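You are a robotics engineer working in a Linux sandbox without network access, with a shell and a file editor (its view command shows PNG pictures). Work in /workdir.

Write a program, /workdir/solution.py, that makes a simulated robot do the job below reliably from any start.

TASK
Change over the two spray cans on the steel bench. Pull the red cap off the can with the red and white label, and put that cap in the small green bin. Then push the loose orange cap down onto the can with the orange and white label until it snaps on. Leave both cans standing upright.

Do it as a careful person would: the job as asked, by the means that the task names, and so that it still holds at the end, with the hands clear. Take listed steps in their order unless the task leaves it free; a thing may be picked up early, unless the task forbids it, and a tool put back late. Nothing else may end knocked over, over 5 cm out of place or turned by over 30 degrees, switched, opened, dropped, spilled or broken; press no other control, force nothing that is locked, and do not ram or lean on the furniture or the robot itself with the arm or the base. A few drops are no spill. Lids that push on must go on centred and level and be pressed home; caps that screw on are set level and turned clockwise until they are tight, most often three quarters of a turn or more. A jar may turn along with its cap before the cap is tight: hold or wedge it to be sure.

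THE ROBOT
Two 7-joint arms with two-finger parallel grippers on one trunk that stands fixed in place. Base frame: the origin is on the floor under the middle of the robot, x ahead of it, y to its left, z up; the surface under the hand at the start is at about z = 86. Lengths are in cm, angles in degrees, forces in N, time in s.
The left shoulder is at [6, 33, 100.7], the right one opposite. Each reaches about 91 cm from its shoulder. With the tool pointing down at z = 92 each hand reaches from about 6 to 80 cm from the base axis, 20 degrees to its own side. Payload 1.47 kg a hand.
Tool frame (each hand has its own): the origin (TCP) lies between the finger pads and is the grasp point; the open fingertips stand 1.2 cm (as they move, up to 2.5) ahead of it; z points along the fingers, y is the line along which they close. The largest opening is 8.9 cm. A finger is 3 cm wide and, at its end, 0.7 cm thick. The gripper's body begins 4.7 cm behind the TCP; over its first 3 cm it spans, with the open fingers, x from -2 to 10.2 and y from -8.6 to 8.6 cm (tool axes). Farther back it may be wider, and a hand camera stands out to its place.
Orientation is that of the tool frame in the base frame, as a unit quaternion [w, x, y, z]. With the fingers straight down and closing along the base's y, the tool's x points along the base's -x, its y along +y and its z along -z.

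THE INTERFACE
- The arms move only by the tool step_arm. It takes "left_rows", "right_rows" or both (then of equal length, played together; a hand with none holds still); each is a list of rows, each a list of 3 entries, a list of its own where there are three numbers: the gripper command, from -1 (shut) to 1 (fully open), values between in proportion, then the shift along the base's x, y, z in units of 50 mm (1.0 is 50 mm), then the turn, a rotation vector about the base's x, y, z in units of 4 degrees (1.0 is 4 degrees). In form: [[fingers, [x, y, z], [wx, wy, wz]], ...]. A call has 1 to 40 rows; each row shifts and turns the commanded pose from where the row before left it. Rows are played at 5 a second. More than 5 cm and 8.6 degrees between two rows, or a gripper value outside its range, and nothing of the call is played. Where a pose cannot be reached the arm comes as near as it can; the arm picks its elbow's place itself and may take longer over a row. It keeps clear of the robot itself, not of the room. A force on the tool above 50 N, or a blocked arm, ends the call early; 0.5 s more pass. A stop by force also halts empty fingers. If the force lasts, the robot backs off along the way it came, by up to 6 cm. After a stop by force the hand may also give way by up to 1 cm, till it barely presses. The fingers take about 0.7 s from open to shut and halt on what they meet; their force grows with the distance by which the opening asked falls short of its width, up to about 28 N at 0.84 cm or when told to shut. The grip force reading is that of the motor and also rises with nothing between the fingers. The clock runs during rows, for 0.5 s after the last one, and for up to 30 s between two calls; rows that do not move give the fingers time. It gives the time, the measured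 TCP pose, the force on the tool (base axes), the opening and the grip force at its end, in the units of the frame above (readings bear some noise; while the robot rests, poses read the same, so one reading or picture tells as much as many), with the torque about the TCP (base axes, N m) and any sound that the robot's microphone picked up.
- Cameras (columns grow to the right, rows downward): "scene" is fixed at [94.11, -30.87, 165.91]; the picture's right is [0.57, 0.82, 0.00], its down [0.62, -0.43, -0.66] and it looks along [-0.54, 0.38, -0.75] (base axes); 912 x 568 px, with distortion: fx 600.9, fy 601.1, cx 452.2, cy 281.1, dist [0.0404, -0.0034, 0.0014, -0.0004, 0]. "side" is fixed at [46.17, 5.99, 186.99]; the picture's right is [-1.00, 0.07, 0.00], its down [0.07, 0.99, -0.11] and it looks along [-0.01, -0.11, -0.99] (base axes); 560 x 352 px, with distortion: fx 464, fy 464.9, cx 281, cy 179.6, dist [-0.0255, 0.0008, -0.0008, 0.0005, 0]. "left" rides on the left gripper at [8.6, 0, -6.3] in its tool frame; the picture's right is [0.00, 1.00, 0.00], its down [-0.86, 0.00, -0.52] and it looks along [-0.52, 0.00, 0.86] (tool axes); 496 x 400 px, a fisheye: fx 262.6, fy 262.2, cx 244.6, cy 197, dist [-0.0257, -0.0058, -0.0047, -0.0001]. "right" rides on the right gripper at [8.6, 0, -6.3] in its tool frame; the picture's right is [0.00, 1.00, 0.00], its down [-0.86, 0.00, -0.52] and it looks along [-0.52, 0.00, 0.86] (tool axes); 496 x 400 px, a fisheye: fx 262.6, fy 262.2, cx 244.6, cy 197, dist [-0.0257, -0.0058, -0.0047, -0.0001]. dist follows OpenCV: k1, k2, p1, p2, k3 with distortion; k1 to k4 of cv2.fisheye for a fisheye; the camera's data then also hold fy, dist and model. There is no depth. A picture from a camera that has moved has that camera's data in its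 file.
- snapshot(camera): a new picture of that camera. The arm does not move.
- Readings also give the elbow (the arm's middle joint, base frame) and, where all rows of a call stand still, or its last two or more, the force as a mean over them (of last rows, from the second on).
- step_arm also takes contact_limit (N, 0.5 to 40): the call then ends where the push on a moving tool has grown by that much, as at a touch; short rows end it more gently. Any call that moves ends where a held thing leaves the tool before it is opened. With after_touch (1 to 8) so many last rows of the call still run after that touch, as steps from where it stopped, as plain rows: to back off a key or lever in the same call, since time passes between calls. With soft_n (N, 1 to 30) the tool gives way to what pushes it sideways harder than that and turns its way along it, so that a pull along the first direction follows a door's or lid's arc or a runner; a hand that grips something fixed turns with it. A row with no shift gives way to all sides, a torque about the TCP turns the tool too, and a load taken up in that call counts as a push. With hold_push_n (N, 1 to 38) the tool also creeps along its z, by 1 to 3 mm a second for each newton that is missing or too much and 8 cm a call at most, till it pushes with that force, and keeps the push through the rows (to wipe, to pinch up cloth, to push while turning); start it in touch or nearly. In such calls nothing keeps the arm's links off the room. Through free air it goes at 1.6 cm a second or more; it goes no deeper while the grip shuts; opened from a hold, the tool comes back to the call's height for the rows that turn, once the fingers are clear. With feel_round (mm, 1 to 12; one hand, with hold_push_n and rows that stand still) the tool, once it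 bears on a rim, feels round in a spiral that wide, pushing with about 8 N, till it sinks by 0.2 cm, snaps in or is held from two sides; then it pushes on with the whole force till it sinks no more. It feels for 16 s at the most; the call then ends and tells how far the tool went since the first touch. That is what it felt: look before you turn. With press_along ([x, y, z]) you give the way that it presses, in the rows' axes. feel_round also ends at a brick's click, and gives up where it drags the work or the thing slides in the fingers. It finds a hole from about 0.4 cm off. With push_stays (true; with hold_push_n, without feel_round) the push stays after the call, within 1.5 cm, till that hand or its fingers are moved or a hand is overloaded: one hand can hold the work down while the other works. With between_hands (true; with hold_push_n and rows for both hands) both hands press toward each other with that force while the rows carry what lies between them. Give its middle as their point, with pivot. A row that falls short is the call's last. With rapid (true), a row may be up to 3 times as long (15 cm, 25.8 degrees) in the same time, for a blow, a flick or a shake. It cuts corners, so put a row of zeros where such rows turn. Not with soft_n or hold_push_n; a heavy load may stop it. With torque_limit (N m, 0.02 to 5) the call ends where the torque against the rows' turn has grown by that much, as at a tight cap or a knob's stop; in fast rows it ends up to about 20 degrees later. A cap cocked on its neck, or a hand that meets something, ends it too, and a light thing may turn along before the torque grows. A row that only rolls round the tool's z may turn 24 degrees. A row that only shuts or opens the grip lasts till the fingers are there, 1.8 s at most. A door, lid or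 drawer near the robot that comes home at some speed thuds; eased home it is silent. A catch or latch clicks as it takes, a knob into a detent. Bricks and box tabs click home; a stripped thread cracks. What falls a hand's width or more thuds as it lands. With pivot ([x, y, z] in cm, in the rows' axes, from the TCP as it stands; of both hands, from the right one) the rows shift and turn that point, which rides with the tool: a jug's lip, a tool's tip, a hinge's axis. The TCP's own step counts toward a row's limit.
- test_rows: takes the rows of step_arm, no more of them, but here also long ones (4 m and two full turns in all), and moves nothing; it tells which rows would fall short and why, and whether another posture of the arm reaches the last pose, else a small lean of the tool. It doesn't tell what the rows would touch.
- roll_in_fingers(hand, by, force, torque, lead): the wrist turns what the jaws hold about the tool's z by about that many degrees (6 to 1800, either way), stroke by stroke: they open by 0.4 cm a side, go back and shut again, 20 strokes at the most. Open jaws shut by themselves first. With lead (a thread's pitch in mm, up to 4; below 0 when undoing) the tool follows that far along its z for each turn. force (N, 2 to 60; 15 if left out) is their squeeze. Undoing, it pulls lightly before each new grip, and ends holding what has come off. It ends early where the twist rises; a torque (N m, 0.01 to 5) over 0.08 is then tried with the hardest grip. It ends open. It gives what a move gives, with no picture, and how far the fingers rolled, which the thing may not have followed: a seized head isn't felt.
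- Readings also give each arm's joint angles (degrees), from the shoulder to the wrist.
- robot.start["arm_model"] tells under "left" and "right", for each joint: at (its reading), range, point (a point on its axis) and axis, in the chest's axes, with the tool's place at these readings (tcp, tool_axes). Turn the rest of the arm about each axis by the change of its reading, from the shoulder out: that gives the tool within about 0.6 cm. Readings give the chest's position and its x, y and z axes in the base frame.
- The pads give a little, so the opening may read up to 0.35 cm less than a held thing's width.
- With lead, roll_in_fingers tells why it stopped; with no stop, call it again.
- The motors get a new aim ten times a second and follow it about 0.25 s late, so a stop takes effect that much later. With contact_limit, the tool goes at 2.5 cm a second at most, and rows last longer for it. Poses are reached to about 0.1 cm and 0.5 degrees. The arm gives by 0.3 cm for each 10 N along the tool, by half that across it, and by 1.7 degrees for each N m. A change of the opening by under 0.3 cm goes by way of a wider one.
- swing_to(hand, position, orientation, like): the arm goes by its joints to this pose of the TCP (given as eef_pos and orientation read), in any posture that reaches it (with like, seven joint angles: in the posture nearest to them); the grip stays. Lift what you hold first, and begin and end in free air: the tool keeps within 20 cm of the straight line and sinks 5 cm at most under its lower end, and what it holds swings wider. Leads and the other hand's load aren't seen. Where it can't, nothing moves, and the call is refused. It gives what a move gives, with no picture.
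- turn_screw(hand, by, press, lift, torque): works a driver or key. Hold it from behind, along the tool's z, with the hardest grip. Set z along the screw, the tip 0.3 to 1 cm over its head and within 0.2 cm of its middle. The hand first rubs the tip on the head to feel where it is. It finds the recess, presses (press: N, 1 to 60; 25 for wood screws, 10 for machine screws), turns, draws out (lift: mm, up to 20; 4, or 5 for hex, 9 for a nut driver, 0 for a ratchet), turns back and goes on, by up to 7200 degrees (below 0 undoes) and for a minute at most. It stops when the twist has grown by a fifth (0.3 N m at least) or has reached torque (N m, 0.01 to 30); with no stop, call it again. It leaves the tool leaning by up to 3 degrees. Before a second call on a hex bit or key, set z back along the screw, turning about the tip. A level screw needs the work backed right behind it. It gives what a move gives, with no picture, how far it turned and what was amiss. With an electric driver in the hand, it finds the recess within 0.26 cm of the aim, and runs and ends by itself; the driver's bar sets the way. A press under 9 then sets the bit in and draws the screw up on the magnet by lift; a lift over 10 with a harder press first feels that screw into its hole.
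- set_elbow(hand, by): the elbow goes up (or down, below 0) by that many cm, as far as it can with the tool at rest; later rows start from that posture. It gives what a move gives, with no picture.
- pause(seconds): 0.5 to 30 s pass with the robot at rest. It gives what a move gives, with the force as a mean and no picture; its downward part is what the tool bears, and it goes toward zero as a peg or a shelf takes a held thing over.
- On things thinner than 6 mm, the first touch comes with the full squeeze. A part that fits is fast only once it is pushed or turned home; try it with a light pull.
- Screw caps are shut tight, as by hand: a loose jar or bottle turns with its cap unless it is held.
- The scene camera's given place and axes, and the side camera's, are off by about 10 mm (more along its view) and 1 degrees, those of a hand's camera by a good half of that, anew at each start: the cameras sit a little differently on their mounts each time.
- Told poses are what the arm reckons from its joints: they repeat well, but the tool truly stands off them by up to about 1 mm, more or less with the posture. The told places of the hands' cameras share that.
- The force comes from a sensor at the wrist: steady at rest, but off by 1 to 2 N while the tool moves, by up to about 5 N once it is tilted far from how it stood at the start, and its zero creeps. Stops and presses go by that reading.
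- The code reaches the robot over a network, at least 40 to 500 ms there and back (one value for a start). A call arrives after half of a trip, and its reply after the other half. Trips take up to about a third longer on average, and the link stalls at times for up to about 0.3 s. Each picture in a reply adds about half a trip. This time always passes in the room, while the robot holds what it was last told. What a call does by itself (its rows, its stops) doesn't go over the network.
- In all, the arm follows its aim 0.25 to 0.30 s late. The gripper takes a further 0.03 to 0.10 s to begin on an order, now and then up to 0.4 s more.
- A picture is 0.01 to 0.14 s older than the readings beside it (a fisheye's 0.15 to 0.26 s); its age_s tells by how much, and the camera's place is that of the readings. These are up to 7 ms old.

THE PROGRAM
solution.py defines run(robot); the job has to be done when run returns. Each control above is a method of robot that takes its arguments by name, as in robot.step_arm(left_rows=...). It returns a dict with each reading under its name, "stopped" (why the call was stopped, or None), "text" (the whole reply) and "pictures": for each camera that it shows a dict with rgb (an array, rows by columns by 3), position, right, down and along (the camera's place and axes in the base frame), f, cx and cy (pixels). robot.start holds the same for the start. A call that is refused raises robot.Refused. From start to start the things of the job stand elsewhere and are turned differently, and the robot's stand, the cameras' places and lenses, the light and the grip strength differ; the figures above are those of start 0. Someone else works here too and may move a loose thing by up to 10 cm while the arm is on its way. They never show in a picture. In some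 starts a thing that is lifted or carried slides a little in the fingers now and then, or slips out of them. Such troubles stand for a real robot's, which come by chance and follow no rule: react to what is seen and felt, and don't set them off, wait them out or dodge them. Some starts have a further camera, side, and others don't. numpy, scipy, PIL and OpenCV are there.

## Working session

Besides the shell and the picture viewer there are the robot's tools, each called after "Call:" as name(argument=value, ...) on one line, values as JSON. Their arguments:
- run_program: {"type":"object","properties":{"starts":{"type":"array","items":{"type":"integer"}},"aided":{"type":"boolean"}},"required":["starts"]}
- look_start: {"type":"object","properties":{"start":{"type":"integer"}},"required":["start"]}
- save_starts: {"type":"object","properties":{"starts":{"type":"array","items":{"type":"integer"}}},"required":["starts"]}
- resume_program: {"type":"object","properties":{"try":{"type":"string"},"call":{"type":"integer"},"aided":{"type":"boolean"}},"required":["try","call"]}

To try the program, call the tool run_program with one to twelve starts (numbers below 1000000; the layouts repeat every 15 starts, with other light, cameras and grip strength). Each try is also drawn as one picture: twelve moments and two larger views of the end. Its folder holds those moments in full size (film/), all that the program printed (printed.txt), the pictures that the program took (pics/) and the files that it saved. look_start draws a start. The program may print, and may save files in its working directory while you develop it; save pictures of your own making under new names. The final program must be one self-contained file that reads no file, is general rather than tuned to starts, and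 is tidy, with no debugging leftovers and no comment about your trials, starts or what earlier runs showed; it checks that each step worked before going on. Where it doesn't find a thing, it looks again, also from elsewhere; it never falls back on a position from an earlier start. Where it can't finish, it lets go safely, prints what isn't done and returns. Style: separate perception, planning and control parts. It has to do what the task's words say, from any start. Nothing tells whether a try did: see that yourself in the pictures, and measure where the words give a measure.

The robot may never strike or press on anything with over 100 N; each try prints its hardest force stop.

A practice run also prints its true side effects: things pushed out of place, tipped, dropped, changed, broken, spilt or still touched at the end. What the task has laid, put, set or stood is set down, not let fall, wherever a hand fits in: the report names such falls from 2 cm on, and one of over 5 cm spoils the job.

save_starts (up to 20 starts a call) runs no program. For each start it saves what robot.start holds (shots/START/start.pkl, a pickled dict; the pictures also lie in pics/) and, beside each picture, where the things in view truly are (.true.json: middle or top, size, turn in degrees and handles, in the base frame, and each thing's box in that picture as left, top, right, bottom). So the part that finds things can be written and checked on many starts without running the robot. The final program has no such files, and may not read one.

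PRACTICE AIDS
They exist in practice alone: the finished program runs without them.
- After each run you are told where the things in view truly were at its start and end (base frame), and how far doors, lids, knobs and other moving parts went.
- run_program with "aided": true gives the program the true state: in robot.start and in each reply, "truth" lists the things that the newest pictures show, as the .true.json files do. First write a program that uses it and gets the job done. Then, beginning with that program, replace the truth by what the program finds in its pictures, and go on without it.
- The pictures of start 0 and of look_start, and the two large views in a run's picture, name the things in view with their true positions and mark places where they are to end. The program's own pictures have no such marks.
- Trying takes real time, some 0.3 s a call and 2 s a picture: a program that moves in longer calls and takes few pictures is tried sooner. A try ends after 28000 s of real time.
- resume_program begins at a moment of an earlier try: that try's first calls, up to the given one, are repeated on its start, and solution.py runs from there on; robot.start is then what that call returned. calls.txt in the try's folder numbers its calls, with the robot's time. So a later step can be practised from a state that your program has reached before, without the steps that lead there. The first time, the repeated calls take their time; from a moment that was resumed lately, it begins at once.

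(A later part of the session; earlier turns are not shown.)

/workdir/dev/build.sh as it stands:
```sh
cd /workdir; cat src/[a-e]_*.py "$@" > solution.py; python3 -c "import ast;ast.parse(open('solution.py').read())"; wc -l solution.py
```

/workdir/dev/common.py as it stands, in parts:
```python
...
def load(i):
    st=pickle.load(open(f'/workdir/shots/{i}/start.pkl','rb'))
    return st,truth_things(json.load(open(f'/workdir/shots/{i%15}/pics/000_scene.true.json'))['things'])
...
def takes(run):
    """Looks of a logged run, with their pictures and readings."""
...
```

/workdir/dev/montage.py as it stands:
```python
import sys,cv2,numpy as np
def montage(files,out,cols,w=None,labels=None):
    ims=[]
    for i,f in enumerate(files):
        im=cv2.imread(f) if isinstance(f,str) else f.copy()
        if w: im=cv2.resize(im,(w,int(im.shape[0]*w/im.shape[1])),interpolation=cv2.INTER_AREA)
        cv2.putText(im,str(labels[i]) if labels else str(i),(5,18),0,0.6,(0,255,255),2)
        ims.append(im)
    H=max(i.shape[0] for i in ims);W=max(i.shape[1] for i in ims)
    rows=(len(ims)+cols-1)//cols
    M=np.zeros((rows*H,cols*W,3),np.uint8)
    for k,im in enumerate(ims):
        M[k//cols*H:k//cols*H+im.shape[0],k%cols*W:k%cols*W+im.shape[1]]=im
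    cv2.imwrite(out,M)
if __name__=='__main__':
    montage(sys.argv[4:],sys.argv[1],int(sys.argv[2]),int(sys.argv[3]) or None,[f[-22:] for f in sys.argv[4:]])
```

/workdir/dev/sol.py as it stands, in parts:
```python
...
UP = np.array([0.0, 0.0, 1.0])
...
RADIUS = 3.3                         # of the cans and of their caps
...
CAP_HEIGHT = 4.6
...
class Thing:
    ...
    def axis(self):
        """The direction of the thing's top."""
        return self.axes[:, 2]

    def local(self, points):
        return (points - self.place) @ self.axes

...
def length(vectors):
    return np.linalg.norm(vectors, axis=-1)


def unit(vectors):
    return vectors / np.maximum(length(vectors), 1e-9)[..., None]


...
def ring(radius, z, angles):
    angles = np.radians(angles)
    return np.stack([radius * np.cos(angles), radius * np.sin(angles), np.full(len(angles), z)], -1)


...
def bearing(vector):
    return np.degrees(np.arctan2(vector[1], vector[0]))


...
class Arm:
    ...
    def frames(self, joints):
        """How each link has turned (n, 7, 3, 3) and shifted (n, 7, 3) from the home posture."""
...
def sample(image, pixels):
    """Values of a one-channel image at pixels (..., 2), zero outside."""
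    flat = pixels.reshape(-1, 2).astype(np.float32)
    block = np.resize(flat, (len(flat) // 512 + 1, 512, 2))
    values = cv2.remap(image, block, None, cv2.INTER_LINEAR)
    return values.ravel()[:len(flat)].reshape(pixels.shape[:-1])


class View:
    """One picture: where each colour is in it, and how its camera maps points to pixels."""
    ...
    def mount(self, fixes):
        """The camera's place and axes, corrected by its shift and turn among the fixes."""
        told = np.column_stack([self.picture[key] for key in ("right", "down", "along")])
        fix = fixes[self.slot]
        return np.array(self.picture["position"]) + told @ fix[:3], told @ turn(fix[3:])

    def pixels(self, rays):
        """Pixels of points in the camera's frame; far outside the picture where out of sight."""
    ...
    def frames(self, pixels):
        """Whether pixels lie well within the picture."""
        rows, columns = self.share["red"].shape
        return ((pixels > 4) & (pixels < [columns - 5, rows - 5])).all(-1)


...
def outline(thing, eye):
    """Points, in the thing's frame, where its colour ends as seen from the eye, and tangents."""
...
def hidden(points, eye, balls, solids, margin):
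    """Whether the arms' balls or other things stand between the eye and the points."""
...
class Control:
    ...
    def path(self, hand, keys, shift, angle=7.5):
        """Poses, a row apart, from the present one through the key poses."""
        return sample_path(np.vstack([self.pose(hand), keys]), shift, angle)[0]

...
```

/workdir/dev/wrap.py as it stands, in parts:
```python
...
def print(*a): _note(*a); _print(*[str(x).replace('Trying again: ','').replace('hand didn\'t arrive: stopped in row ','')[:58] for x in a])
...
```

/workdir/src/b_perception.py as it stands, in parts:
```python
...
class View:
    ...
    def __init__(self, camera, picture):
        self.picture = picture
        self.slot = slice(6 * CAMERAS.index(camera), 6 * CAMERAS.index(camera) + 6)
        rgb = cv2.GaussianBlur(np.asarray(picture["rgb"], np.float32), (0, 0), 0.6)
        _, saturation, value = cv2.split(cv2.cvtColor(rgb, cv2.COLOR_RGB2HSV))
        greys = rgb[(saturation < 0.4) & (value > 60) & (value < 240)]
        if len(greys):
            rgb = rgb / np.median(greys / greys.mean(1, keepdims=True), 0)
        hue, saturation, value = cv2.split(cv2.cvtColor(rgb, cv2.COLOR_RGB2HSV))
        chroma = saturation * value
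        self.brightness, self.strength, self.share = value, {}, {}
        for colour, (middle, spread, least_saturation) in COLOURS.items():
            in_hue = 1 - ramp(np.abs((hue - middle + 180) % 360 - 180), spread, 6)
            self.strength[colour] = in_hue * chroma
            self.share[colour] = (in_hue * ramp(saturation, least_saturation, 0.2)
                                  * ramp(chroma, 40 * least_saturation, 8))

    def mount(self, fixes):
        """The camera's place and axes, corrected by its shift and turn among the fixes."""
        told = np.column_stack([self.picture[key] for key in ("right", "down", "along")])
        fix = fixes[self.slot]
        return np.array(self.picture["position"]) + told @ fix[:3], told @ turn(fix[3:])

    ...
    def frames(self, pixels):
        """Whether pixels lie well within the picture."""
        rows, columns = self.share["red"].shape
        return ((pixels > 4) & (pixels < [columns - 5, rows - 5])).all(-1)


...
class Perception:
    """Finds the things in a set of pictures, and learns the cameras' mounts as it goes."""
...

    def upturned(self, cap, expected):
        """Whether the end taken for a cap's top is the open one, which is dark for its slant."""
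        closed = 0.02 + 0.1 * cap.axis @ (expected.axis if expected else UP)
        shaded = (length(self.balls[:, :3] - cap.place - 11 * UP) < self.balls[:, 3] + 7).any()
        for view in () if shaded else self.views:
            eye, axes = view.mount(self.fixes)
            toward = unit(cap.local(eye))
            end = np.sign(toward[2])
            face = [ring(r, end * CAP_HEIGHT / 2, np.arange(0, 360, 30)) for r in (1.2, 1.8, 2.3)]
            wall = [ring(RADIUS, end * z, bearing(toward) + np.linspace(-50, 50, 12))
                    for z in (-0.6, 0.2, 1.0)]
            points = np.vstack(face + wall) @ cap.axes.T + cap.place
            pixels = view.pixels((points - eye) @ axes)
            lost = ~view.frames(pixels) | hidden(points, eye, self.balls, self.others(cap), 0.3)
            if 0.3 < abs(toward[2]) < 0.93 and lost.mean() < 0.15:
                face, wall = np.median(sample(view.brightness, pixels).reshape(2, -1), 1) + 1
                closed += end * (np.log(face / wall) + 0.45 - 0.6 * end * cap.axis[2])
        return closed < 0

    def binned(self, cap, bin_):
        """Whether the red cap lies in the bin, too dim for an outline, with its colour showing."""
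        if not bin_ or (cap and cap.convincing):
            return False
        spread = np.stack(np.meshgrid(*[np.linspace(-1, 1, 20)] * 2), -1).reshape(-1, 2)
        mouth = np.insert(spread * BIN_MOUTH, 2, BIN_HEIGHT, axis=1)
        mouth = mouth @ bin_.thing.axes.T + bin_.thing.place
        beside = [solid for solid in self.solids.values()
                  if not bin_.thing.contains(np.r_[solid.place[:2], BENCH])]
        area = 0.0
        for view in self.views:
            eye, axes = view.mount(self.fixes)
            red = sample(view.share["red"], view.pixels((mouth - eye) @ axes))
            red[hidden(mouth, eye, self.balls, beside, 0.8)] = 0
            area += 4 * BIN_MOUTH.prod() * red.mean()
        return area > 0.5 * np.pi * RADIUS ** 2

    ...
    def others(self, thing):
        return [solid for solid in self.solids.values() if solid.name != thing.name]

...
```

View /workdir/dev/v.png

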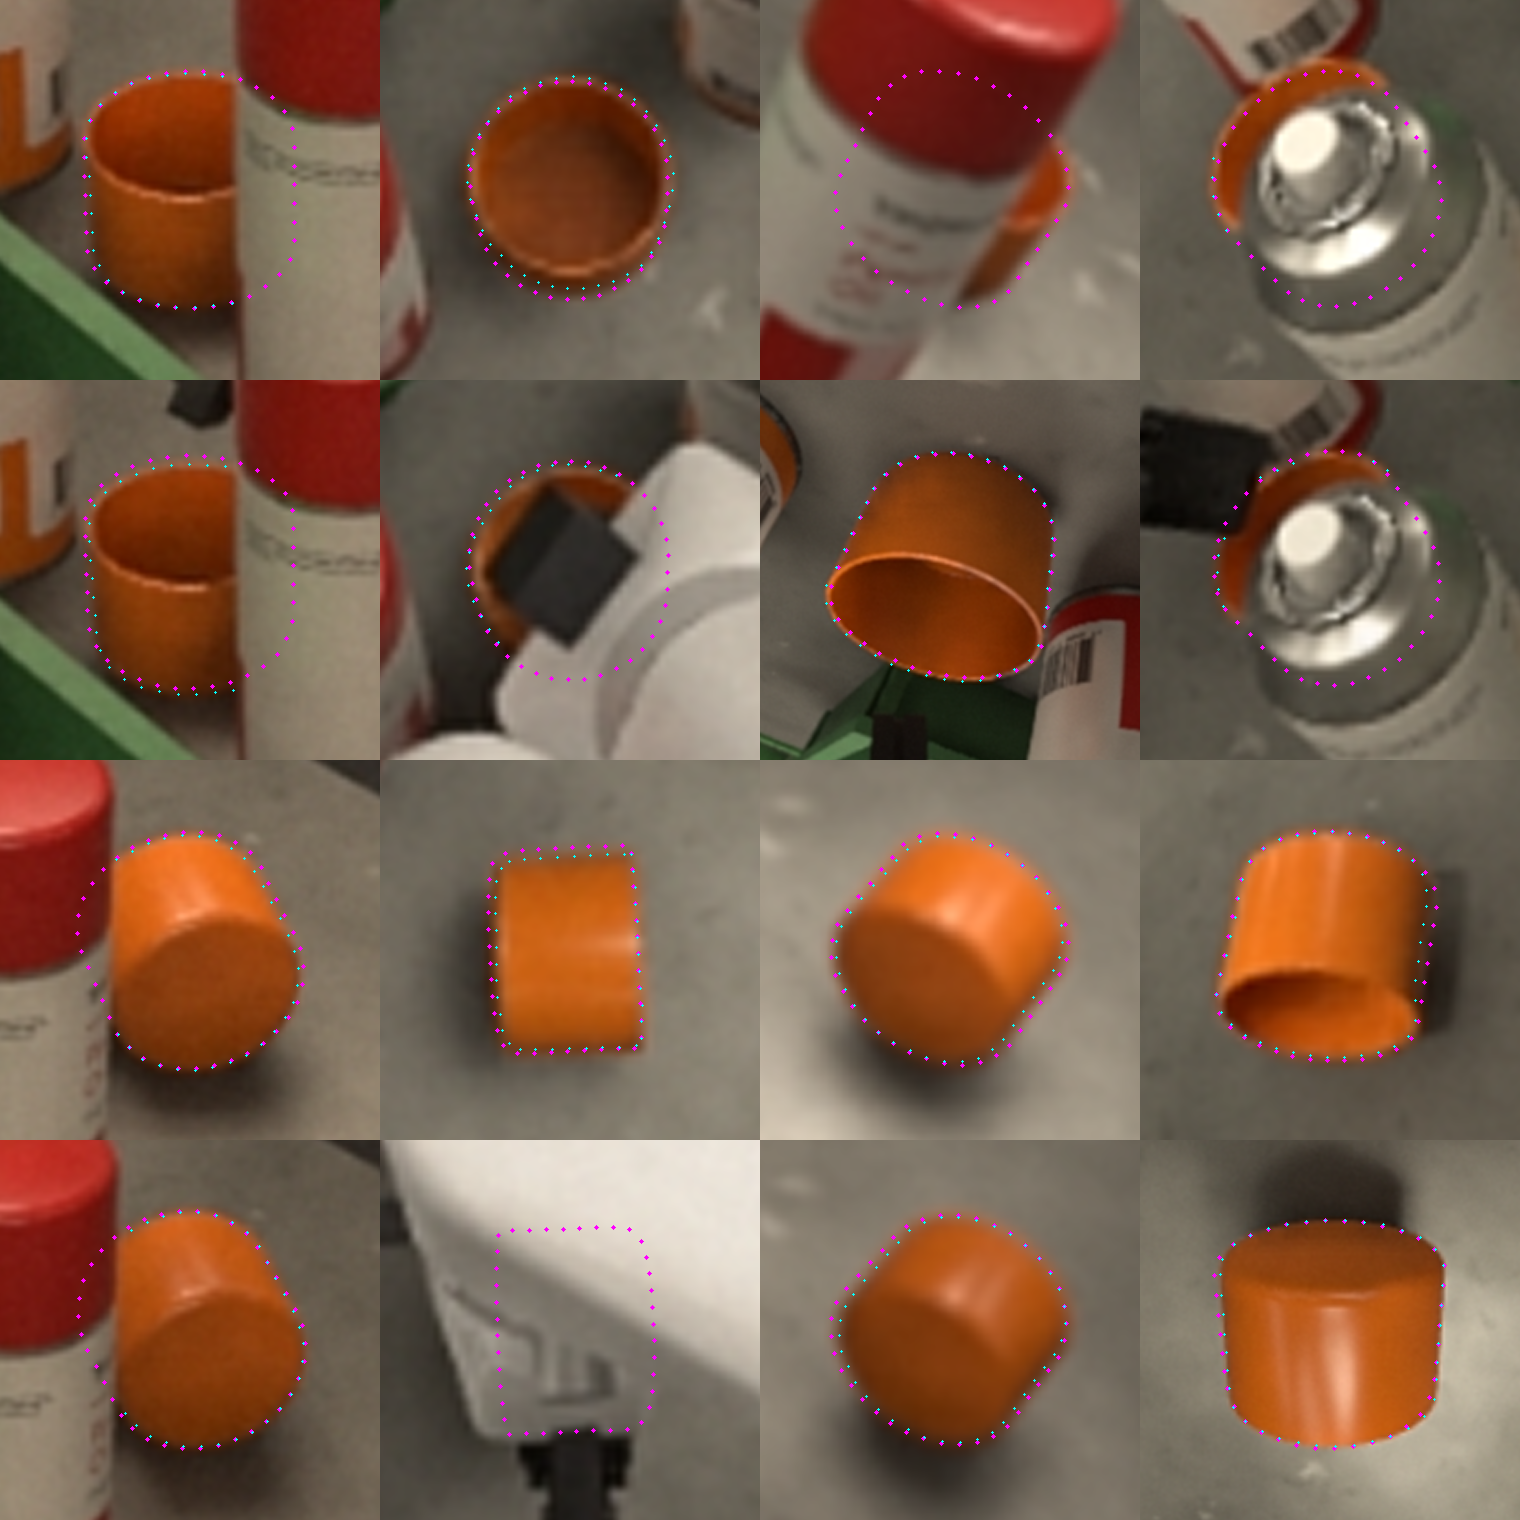

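```bash
cd /workdir/dev && ls ../runs | tr '\n' ' '; cat > ends.py <<'E'
from common import *
from multiprocessing import Pool
def one(run):
    out=[]
    try: tk=takes(run)
    except Exception as e: return out
    for k,t in enumerate(tk[:70]):
        c=t['found'].get('orange cap')
        if c is None: continue
        solids=[s for n,s in {**t['expected'],**t['found']}.items() if n!='orange cap']
        for a,p in t['pictures'].items():
            v=S.View(a,p); eye,axes=v.mount(t['fixes']); toward=S.unit(c.local(eye)); end=np.sign(toward[2])
            rgb=cv2.GaussianBlur(np.asarray(p["rgb"],np.float32),(0,0),0.6); hsv=cv2.cvtColor(rgb,cv2.COLOR_RGB2HSV)
            face=np.vstack([S.ring(r,end*2.3,np.arange(0,360,30)) for r in (1.0,1.8,2.4)])
            wall=np.vstack([S.ring(3.3,end*z,S.bearing(toward)+np.linspace(-55,55,12)) for z in (-0.8,0.1,1.0)])
            pts=np.vstack([face,wall])@c.axes.T+c.place; px=v.pixels((pts-eye)@axes)
            lost=~v.frames(px)|S.hidden(pts,eye,t['balls'],solids,0.3)
            warm=S.sample(v.share['warm'],px)
            H=[S.sample(np.ascontiguousarray(hsv[...,i]),px) for i in range(3)]
            if (~lost).sum()<10: continue
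            o,_=S.outline(c,eye); q=v.pixels((o@c.axes.T+c.place-eye)@axes); cc=np.median(q,0); half=max(np.abs(q-cc).max()*1.15,12); z=45/half
            im=cv2.warpAffine(np.ascontiguousarray(p['rgb'][...,::-1]),np.array([[z,0,45-z*cc[0]],[0,z,45-z*cc[1]]]),(90,90),flags=cv2.INTER_AREA)
            out.append(dict(run=run,k=k,cam=a,tz=toward[2],az=c.axis[2],z=c.place[2],H=np.array(H),lost=lost,warm=warm,im=im,held=t['held']=='orange cap',scale=p['f']/S.length(c.place-eye)))
    return out
if __name__=='__main__':
    runs=sorted(r for r in os.listdir('../runs') if os.path.exists(f'../runs/{r}/log.pkl'))
    with Pool(8) as P: D=sum(P.map(one,runs),[])
    pickle.dump(D,open('ends.pkl','wb')); print(len(D))
E
nproc; time OMP_NUM_THREADS=1 python3 ends.py
```

```text
002_start0 003_start0 004_start0 005_start0 007_start0 007_start1 007_start2 007_start3 008_start0 008_start10 008_start13 008_start4 008_start5 008_start6 009_start11 009_start12 009_start14 009_start16 009_start18 009_start2 009_start20 009_start7 009_start8 009_start9 010_start1001 010_start1002 010_start1003 010_start1004 010_start1005 010_start1006 010_start1007 010_start1008 010_start1009 010_start1010 010_start1011 010_start1012 011_start1005 012_start2013 012_start2114 012_start2215 012_start2316 012_start2417 012_start2518 012_start2619 012_start2720 012_start2821 012_start2922 012_start3023 012_start3124 013_start1 013_start12 013_start3 014_start0 014_start10 014_start13 014_start4 014_start6 014_start8 015_start8 016_start10 2
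4132
real	2m0.851s
user	3m46.307s
sys	0m8.494s
```

```bash
cd /workdir/dev && cat > ends2.py <<'E'
import pickle,numpy as np,cv2,sys
D=pickle.load(open('ends.pkl','rb')); R=[]
for d in D:
    ok=~d['lost']&(d['warm']>0.5); f,w=ok[:36],ok[36:]
    if f.sum()<18 or w.sum()<12 or not 0.3<abs(d['tz'])<0.95: continue
    h=(d['H'][0]+180)%360-180
    d['dh']=np.median(h[:36][f])-np.median(h[36:][w]); d['hf']=np.median(h[:36][f]); d['rh']=np.median(h[:36][f])/np.median(h[36:][w]); R.append(d)
R.sort(key=lambda d:d['dh']); v=np.array([d['dh'] for d in R]); print(len(R),np.percentile(v,[0,1,2,3,5,10,20,50,90,100]).round(1))
print(np.histogram(v,np.arange(-9,4,0.5)))
a,b,s=map(int,sys.argv[1:4]); ims=[]
for d in R[a:b:s]:
    im=d['im'].copy(); cv2.putText(im,f"{d['dh']:.1f} {d['cam'][:2]}",(1,11),0,0.42,(255,255,255),1); ims.append(im)
while len(ims)%16: ims.append(ims[0]*0)
cv2.imwrite('v.png',np.vstack([np.hstack(ims[i:i+16]) for i in range(0,len(ims),16)]))
E
python3 ends2.py 0 352 2
```

```text
2429 [-13.3  -6.5  -4.8  -4.3  -3.5  -2.7  -1.9  -0.1   2.6  11. ]
(array([  1,   6,   3,   6,   3,   4,   4,  14,  20,  23,  30,  70, 121,
       137, 173, 170, 211, 249, 230, 216, 212, 151, 106,  96,  55]), array([-9. , -8.5, -8. , -7.5, -7. , -6.5, -6. , -5.5, -5. , -4.5, -4. ,
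       -3.5, -3. , -2.5, -2. , -1.5, -1. , -0.5,  0. ,  0.5,  1. ,  1.5,
        2. ,  2.5,  3. ,  3.5]))
```

View /workdir/dev/v.png

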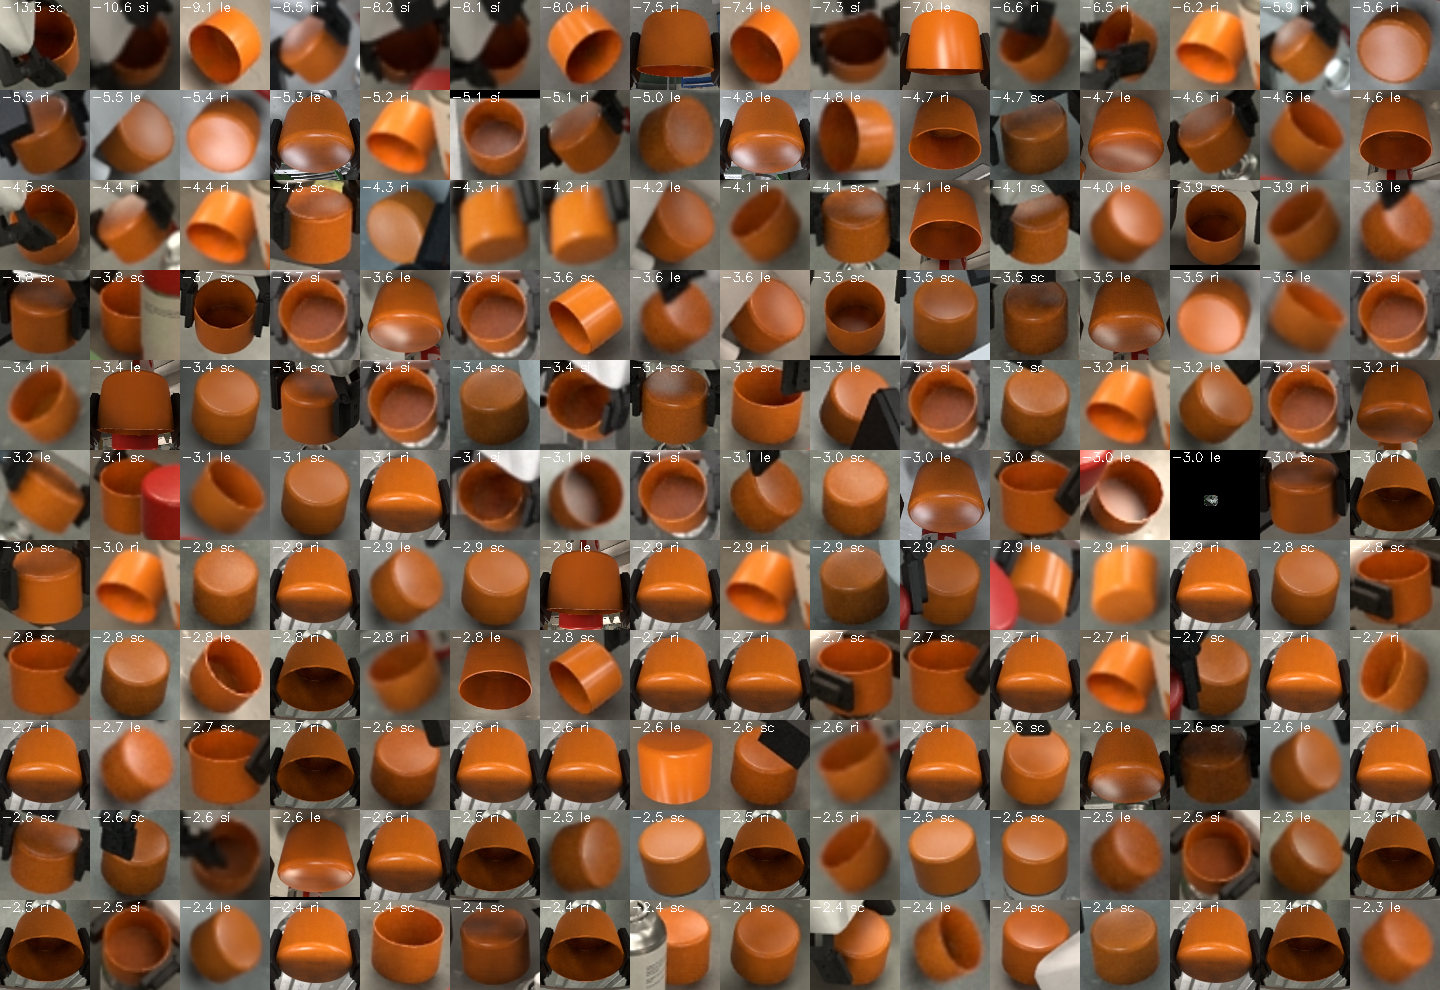

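```bash
cd /workdir/dev && cat > ends2.py <<'E'
import pickle,numpy as np,cv2,sys
D=pickle.load(open('ends.pkl','rb')); R=[]
for d in D:
    ok=~d['lost']&(d['warm']>0.5); f,w=ok[:36],ok[36:]
    if f.sum()<18 or w.sum()<12 or not 0.3<abs(d['tz'])<0.95: continue
    rgb=cv2.cvtColor(d['H'].T[None].astype(np.float32),cv2.COLOR_HSV2RGB)[0]+1
    lin=rgb**2.2
    h=np.log(rgb[:,1]/rgb[:,0]) if sys.argv[4]=='g' else np.log(np.maximum((lin[:,1]-lin[:,2])/(lin[:,0]-lin[:,2]+1e-6),1e-3))/2.2
    d['dh']=100*(np.percentile(h[:36][f],30)-np.percentile(h[36:][w],30)); R.append(d)
R.sort(key=lambda d:d['dh']); v=np.array([d['dh'] for d in R]); print(len(R),np.percentile(v,[0,1,2,3,5,10,20,50,90,100]).round(1))
print(np.histogram(v,np.arange(-30,12,2)))
a,b,s=map(int,sys.argv[1:4]); ims=[]
for d in R[a:b:s]:
    im=d['im'].copy(); cv2.putText(im,f"{d['dh']:.1f} {d['cam'][:2]}",(1,11),0,0.42,(255,255,255),1); ims.append(im)
while len(ims)%16: ims.append(ims[0]*0)
cv2.imwrite('v.png',np.vstack([np.hstack(ims[i:i+16]) for i in range(0,len(ims),16)]))
E
python3 ends2.py 0 352 2 l; python3 ends2.py 0 384 2 g
```

```text
2429 [-110.7  -45.4  -31.   -27.7  -24.3   -5.7    0.7    6.1   12.1   34.7]
(array([ 16,  22,  38,  18,  24,  14,  20,   8,   0,   7,   2,  12,  33,
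        49,  96, 177, 234, 379, 430, 375]), array([-30, -28, -26, -24, -22, -20, -18, -16, -14, -12, -10,  -8,  -6,
        -4,  -2,   0,   2,   4,   6,   8,  10]))
2429 [-115.2  -48.3  -34.1  -30.6  -26.9   -6.8    1.1    8.7   17.7   36.1]
(array([ 28,  28,  19,  24,  23,  19,   9,   4,   2,   2,   2,  28,  31,
        49,  85, 103, 119, 201, 239, 398]), array([-30, -28, -26, -24, -22, -20, -18, -16, -14, -12, -10,  -8,  -6,
        -4,  -2,   0,   2,   4,   6,   8,  10]))
```

View /workdir/dev/v.png

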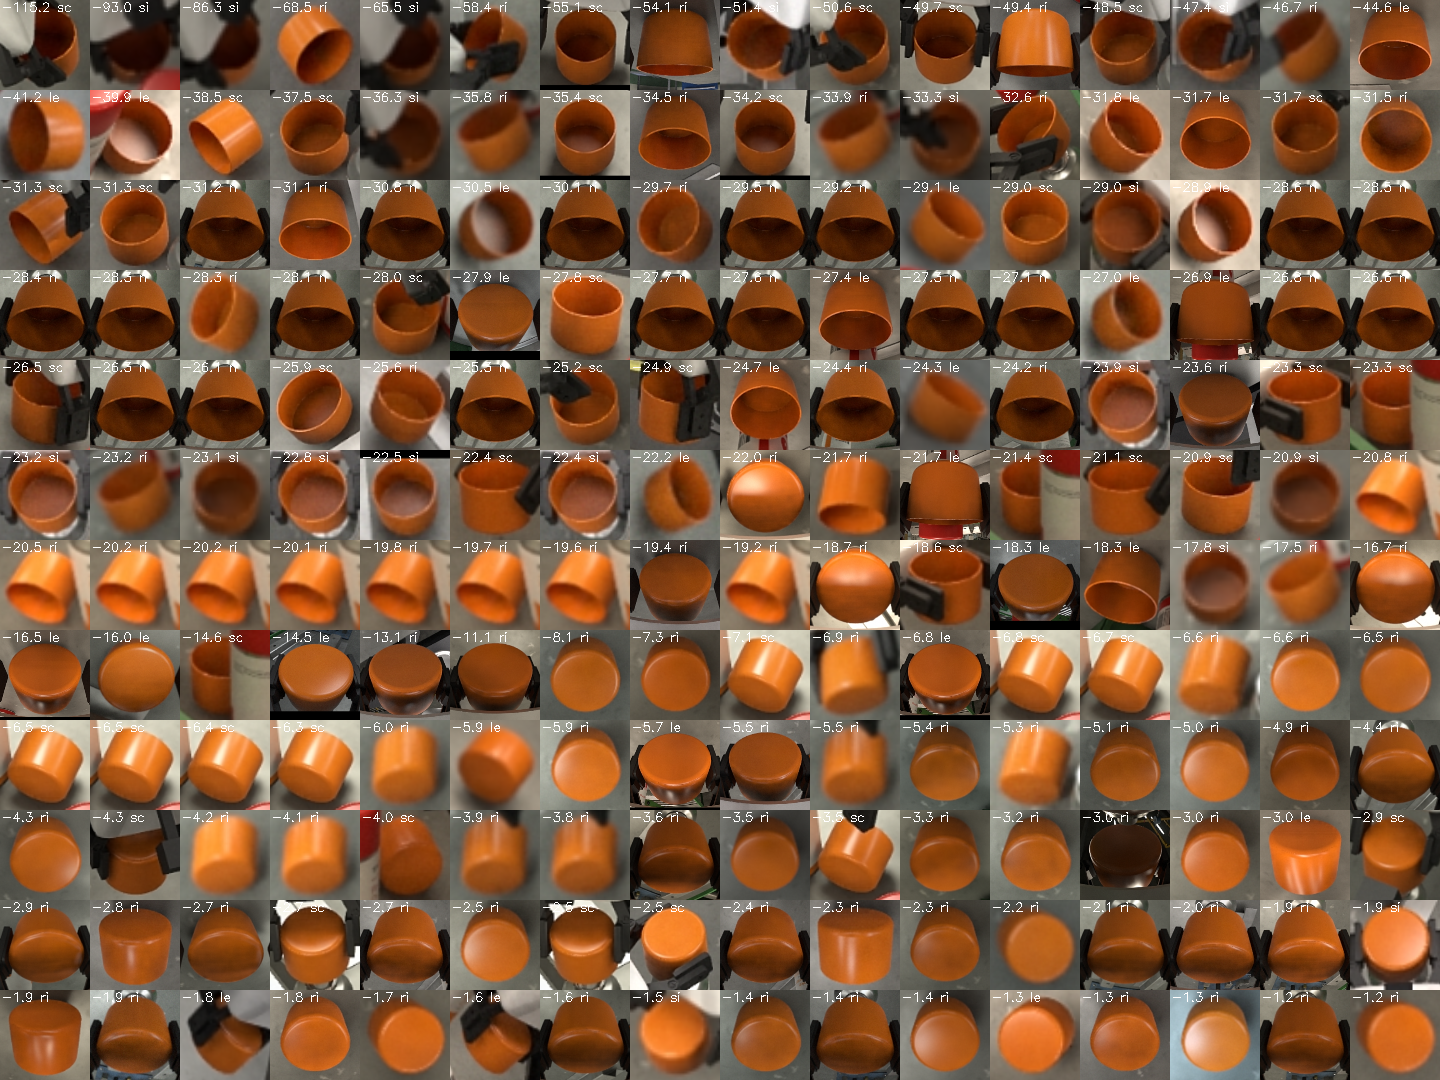

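```bash
cd /workdir/dev && python3 ends2.py 130 290 1 l
```

```text
2429 [-110.7  -45.4  -31.   -27.7  -24.3   -5.7    0.7    6.1   12.1   34.7]
(array([ 16,  22,  38,  18,  24,  14,  20,   8,   0,   7,   2,  12,  33,
        49,  96, 177, 234, 379, 430, 375]), array([-30, -28, -26, -24, -22, -20, -18, -16, -14, -12, -10,  -8,  -6,
        -4,  -2,   0,   2,   4,   6,   8,  10]))
```

View /workdir/dev/v.png

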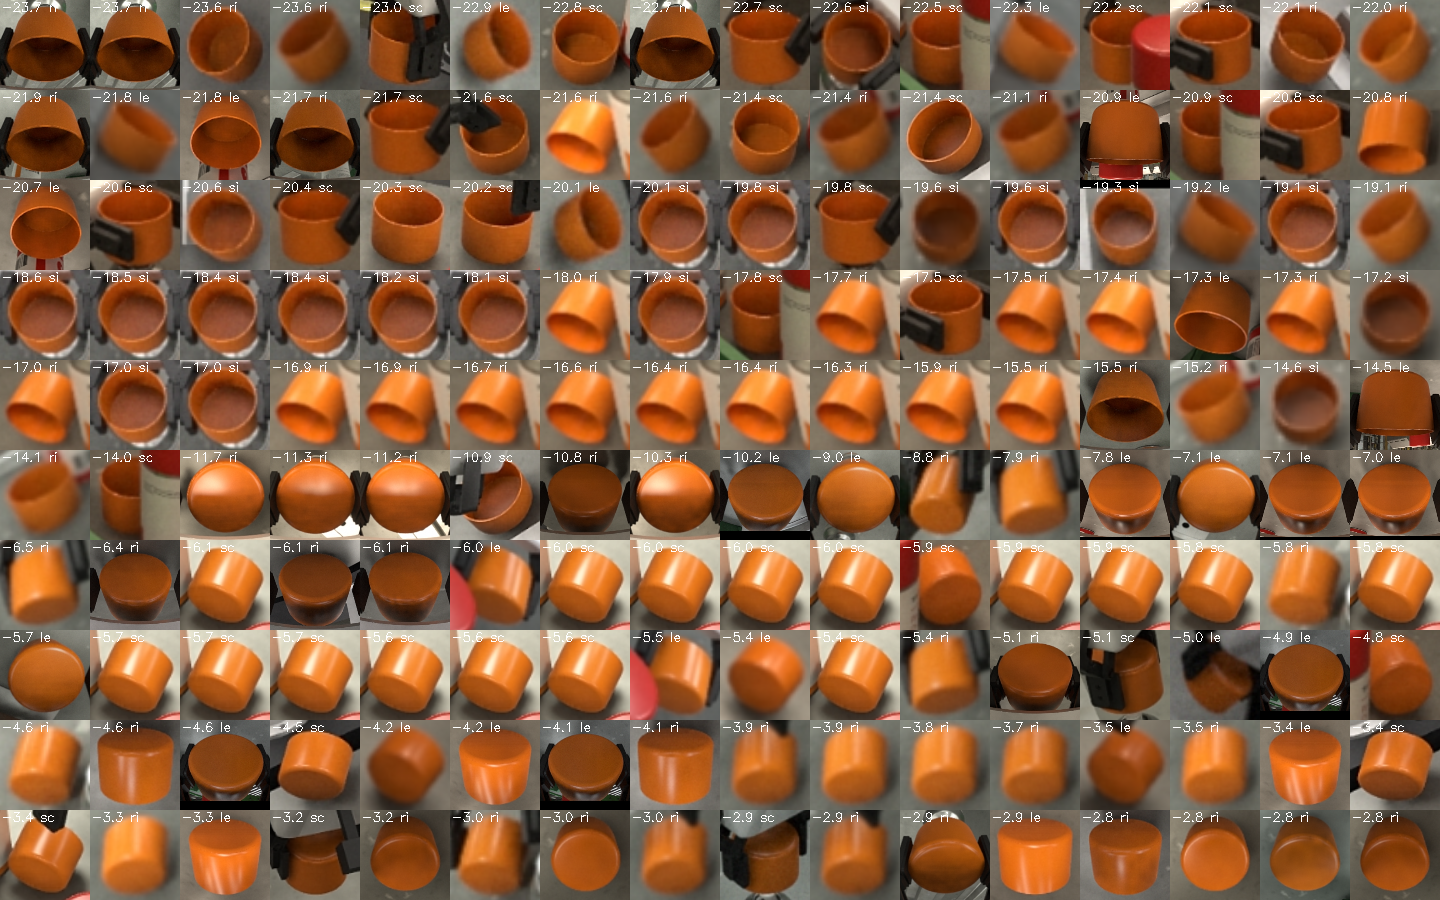

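```bash
cd /workdir && cat dev/ed.py && python3 - <<'E'
import sys; sys.path.insert(0,'dev')
from ed import *
s=open('src/b_perception.py').read()
a=s.index('    def upturned(self, cap, expected):'); b=s.index('    def binned(')
s=s[:a]+'''    def upturned(self, cap, expected):
        """Whether the end taken for the orange cap's top is the open one.

        Light bounces about inside the cap, which makes the inside redder than the outer wall.
        """
        closed = 0.01 + 0.04 * cap.axis @ (expected.axis if expected else UP)
        for view in self.views:
            eye, axes = view.mount(self.fixes)
            toward = unit(cap.local(eye))
            end = np.sign(toward[2])
            face = [ring(r, end * CAP_HEIGHT / 2, np.arange(0, 360, 30)) for r in (1.0, 1.8, 2.4)]
            wall = [ring(RADIUS, end * z, bearing(toward) + np.linspace(-55, 55, 12))
                    for z in (-0.8, 0.1, 1.0)]
            points = np.vstack(face + wall) @ cap.axes.T + cap.place
            pixels = view.pixels((points - eye) @ axes)
            shown = sample(view.share["warm"], pixels) > 0.5
            shown &= ~hidden(points, eye, self.balls, self.others(cap), 0.3)
            if 0.3 < abs(toward[2]) < 0.95 and shown.reshape(2, -1).mean(1).min() > 0.4:
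                tints = np.where(shown, view.yellowness(pixels), np.nan).reshape(2, -1)
                face, wall = np.nanpercentile(tints, 30, axis=1)
                closed += end * np.clip(face - wall + 0.27, -0.3, 0.3)
        return closed < 0

'''+s[b:]
s=s.replace("self.brightness, self.strength, self.share = value, {}, {}","self.rgb, self.strength, self.share = rgb, {}, {}")
s=s.replace('''    def mount(self, fixes):''','''    def yellowness(self, pixels):
        """Logarithm of the ratio of green to red light at pixels, with white gloss taken away."""
        red, green, blue = [sample(plane, pixels) ** 2.2 for plane in cv2.split(self.rgb)]
        return np.log(np.maximum(green - blue, 1) / np.maximum(red - blue, 1))

    def mount(self, fixes):''')
s=s.replace('''rows, columns = self.share["red"].shape''','''rows, columns, _ = self.rgb.shape''')
open('src/b_perception.py','w').write(s)
E
bash dev/build.sh; head -12 dev/common.py; cat > dev/updown.py <<'E'
from common import *
import re,textwrap,inspect
from multiprocessing import Pool
src=textwrap.dedent(inspect.getsource(S.Perception.upturned)).replace('return closed < 0','return terms').replace('closed += ','terms += [').replace('0.3, 0.3)\n','0.3, 0.3)]\n').replace('    for view in','    terms=[]\n    for view in')
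exec(src,S.__dict__)
def one(run):
    try: tk=takes(run)
    except Exception: return ''
    o=''; n=0
    for k,t in enumerate(tk[:50]):
        c=t['found'].get('orange cap')
        if c is None: continue
        P=S.Perception(); P.fixes=t['fixes']; P.views=[S.View(a,p) for a,p in t['pictures'].items()]; P.balls=t['balls']; P.solids={**t['expected'],**t['found']}
        v=np.array(S.upturned(P,c,None)); n+=not len(v)
        if len(v) and (v.min()<0.03): o+=f' | {k} z{c.place[2]:.0f} az{c.axis[2]:.1f} {(v*100).astype(int)}'
    return f'{run} none{n} {o}\n' if o else ''
if __name__=='__main__':
    runs=sys.argv[1:] or sorted(r for r in os.listdir('../runs') if os.path.exists(f'../runs/{r}/log.pkl'))
    with Pool(2) as P: print(''.join(P.map(one,runs)))
E
cd dev; OMP_NUM_THREADS=1 python3 updown.py
```

```text
def edit(f,*pairs):
    f='/workdir/src/'+f; s=open(f).read()
    for a,b in pairs:
        assert s.count(a)==1,(f,a,s.count(a))
        s=s.replace(a,b)
    open(f,'w').write(s)
def between(f,a,b):
    s=open('/workdir/src/'+f).read(); i=s.index(a); return s[i:s.index(b,i)]
1631 solution.py
import os
import os
os.environ['OMP_NUM_THREADS']='1'; os.environ['OPENBLAS_NUM_THREADS']='1'
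import glob,pickle,json,time,sys,types
import numpy as np,cv2
np.set_printoptions(suppress=True,precision=2,linewidth=200)
src=''.join(open(f).read() for f in sorted(glob.glob('/workdir/src/[a-e]_*.py')))
open('/workdir/dev/sol.py','w').write(src)
import sol as S
from montage import montage
def stances(st,arms=None):
    arms=arms or {h:S.Arm(st,h) for h in S.HANDS}
013_start12 none0  | 13 z88 az1.0 [-28 -23 -29] | 14 z88 az1.0 [-17 -17 -28] | 15 z88 az1.0 [-19 -22 -30] | 16 z88 az1.0 [-29  -8] | 17 z99 az1.0 [-27 -22] | 18 z107 az1.0 [-30] | 19 z107 az1.0 [-29 -29] | 20 z107 az1.0 [-27 -30] | 21 z107 az1.0 [-30] | 22 z107 az1.0 [-30] | 23 z107 az1.0 [-28] | 24 z107 az1.0 [-27] | 25 z107 az1.0 [-23 -30] | 26 z107 az1.0 [-25 -30] | 27 z107 az1.0 [-30] | 28 z107 az1.0 [-18 -27] | 29 z107 az1.0 [-28 -30] | 30 z107 az1.0 [-26 -28] | 31 z107 az1.0 [-27] | 32 z107 az1.0 [-30] | 33 z107 az1.0 [-30] | 34 z107 az1.0 [-30 -30] | 35 z107 az1.0 [-26 -30] | 36 z107 az1.0 [-30] | 37 z107 az1.0 [-30] | 38 z107 az1.0 [-28] | 39 z107 az1.0 [-30] | 40 z107 az1.0 [-30] | 41 z107 az1.0 [-30] | 42 z107 az1.0 [-20 -26] | 43 z107 az1.0 [-24] | 44 z107 az1.0 [-30] | 45 z107 az1.0 [-30] | 46 z107 az1.0 [-30] | 47 z107 az1.0 [-30] | 48 z107 az1.0 [-22 -30] | 49 z107 az1.0 [-24 -30]
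014_start0 none1  | 30 z88 az-1.0 [-1 -5 21 27] | 42 z89 az0.0 [-16] | 43 z89 az-0.0 [-18 -20] | 44 z89 az-0.1 [-23 -24] | 45 z89 az-0.0 [-21] | 46 z100 az-0.0 [-30]
014_start10 none0  | 7 z89 az-0.0 [-13  -8] | 8 z89 az-0.0 [-14  -8] | 9 z89 az-0.0 [-13  -7] | 10 z89 az-0.0 [-13  -9] | 11 z89 az-0.0 [-13  -8] | 12 z89 az-0.0 [-14 -11] | 13 z89 az-0.0 [-14  -9] | 14 z89 az-0.0 [-14 -10] | 15 z89 az-0.0 [-13  -9] | 16 z89 az-0.0 [-14  -8] | 17 z89 az-0.0 [-14  -9] | 18 z89 az-0.0 [-13  -8] | 19 z89 az-0.0 [-14  -6]
014_start4 none2  | 0 z88 az-1.0 [-30 -30 -30 -30]
015_start8 none4  | 4 z88 az1.0 [-23] | 5 z88 az1.0 [-12 -11] | 6 z88 az1.0 [-30] | 7 z88 az1.0 [-4] | 8 z88 az1.0 [-20] | 9 z88 az1.0 [-27] | 10 z97 az1.0 [-23] | 11 z107 az1.0 [-18] | 12 z105 az1.0 [-16] | 16 z89 az0.0 [-13 -14 -20] | 17 z89 az-0.1 [-16 -17 -22] | 18 z89 az-0.1 [-22 -19 -24] | 19 z89 az-0.0 [-10] | 20 z97 az-0.0 [-24] | 21 z106 az1.0 [-19 -30 -30] | 22 z107 az1.0 [-11 -25 -30] | 23 z105 az1.0 [-18 -27]
016_start10 none0  | 0 z89 az-0.0 [-13 -12] | 1 z89 az-0.0 [-14  -9] | 2 z89 az-0.0 [-14 -20] | 3 z89 az0.0 [-19]
```

```bash
cd /workdir && bash dev/build.sh dev/wrap.py
```

```text
1681 solution.py
```

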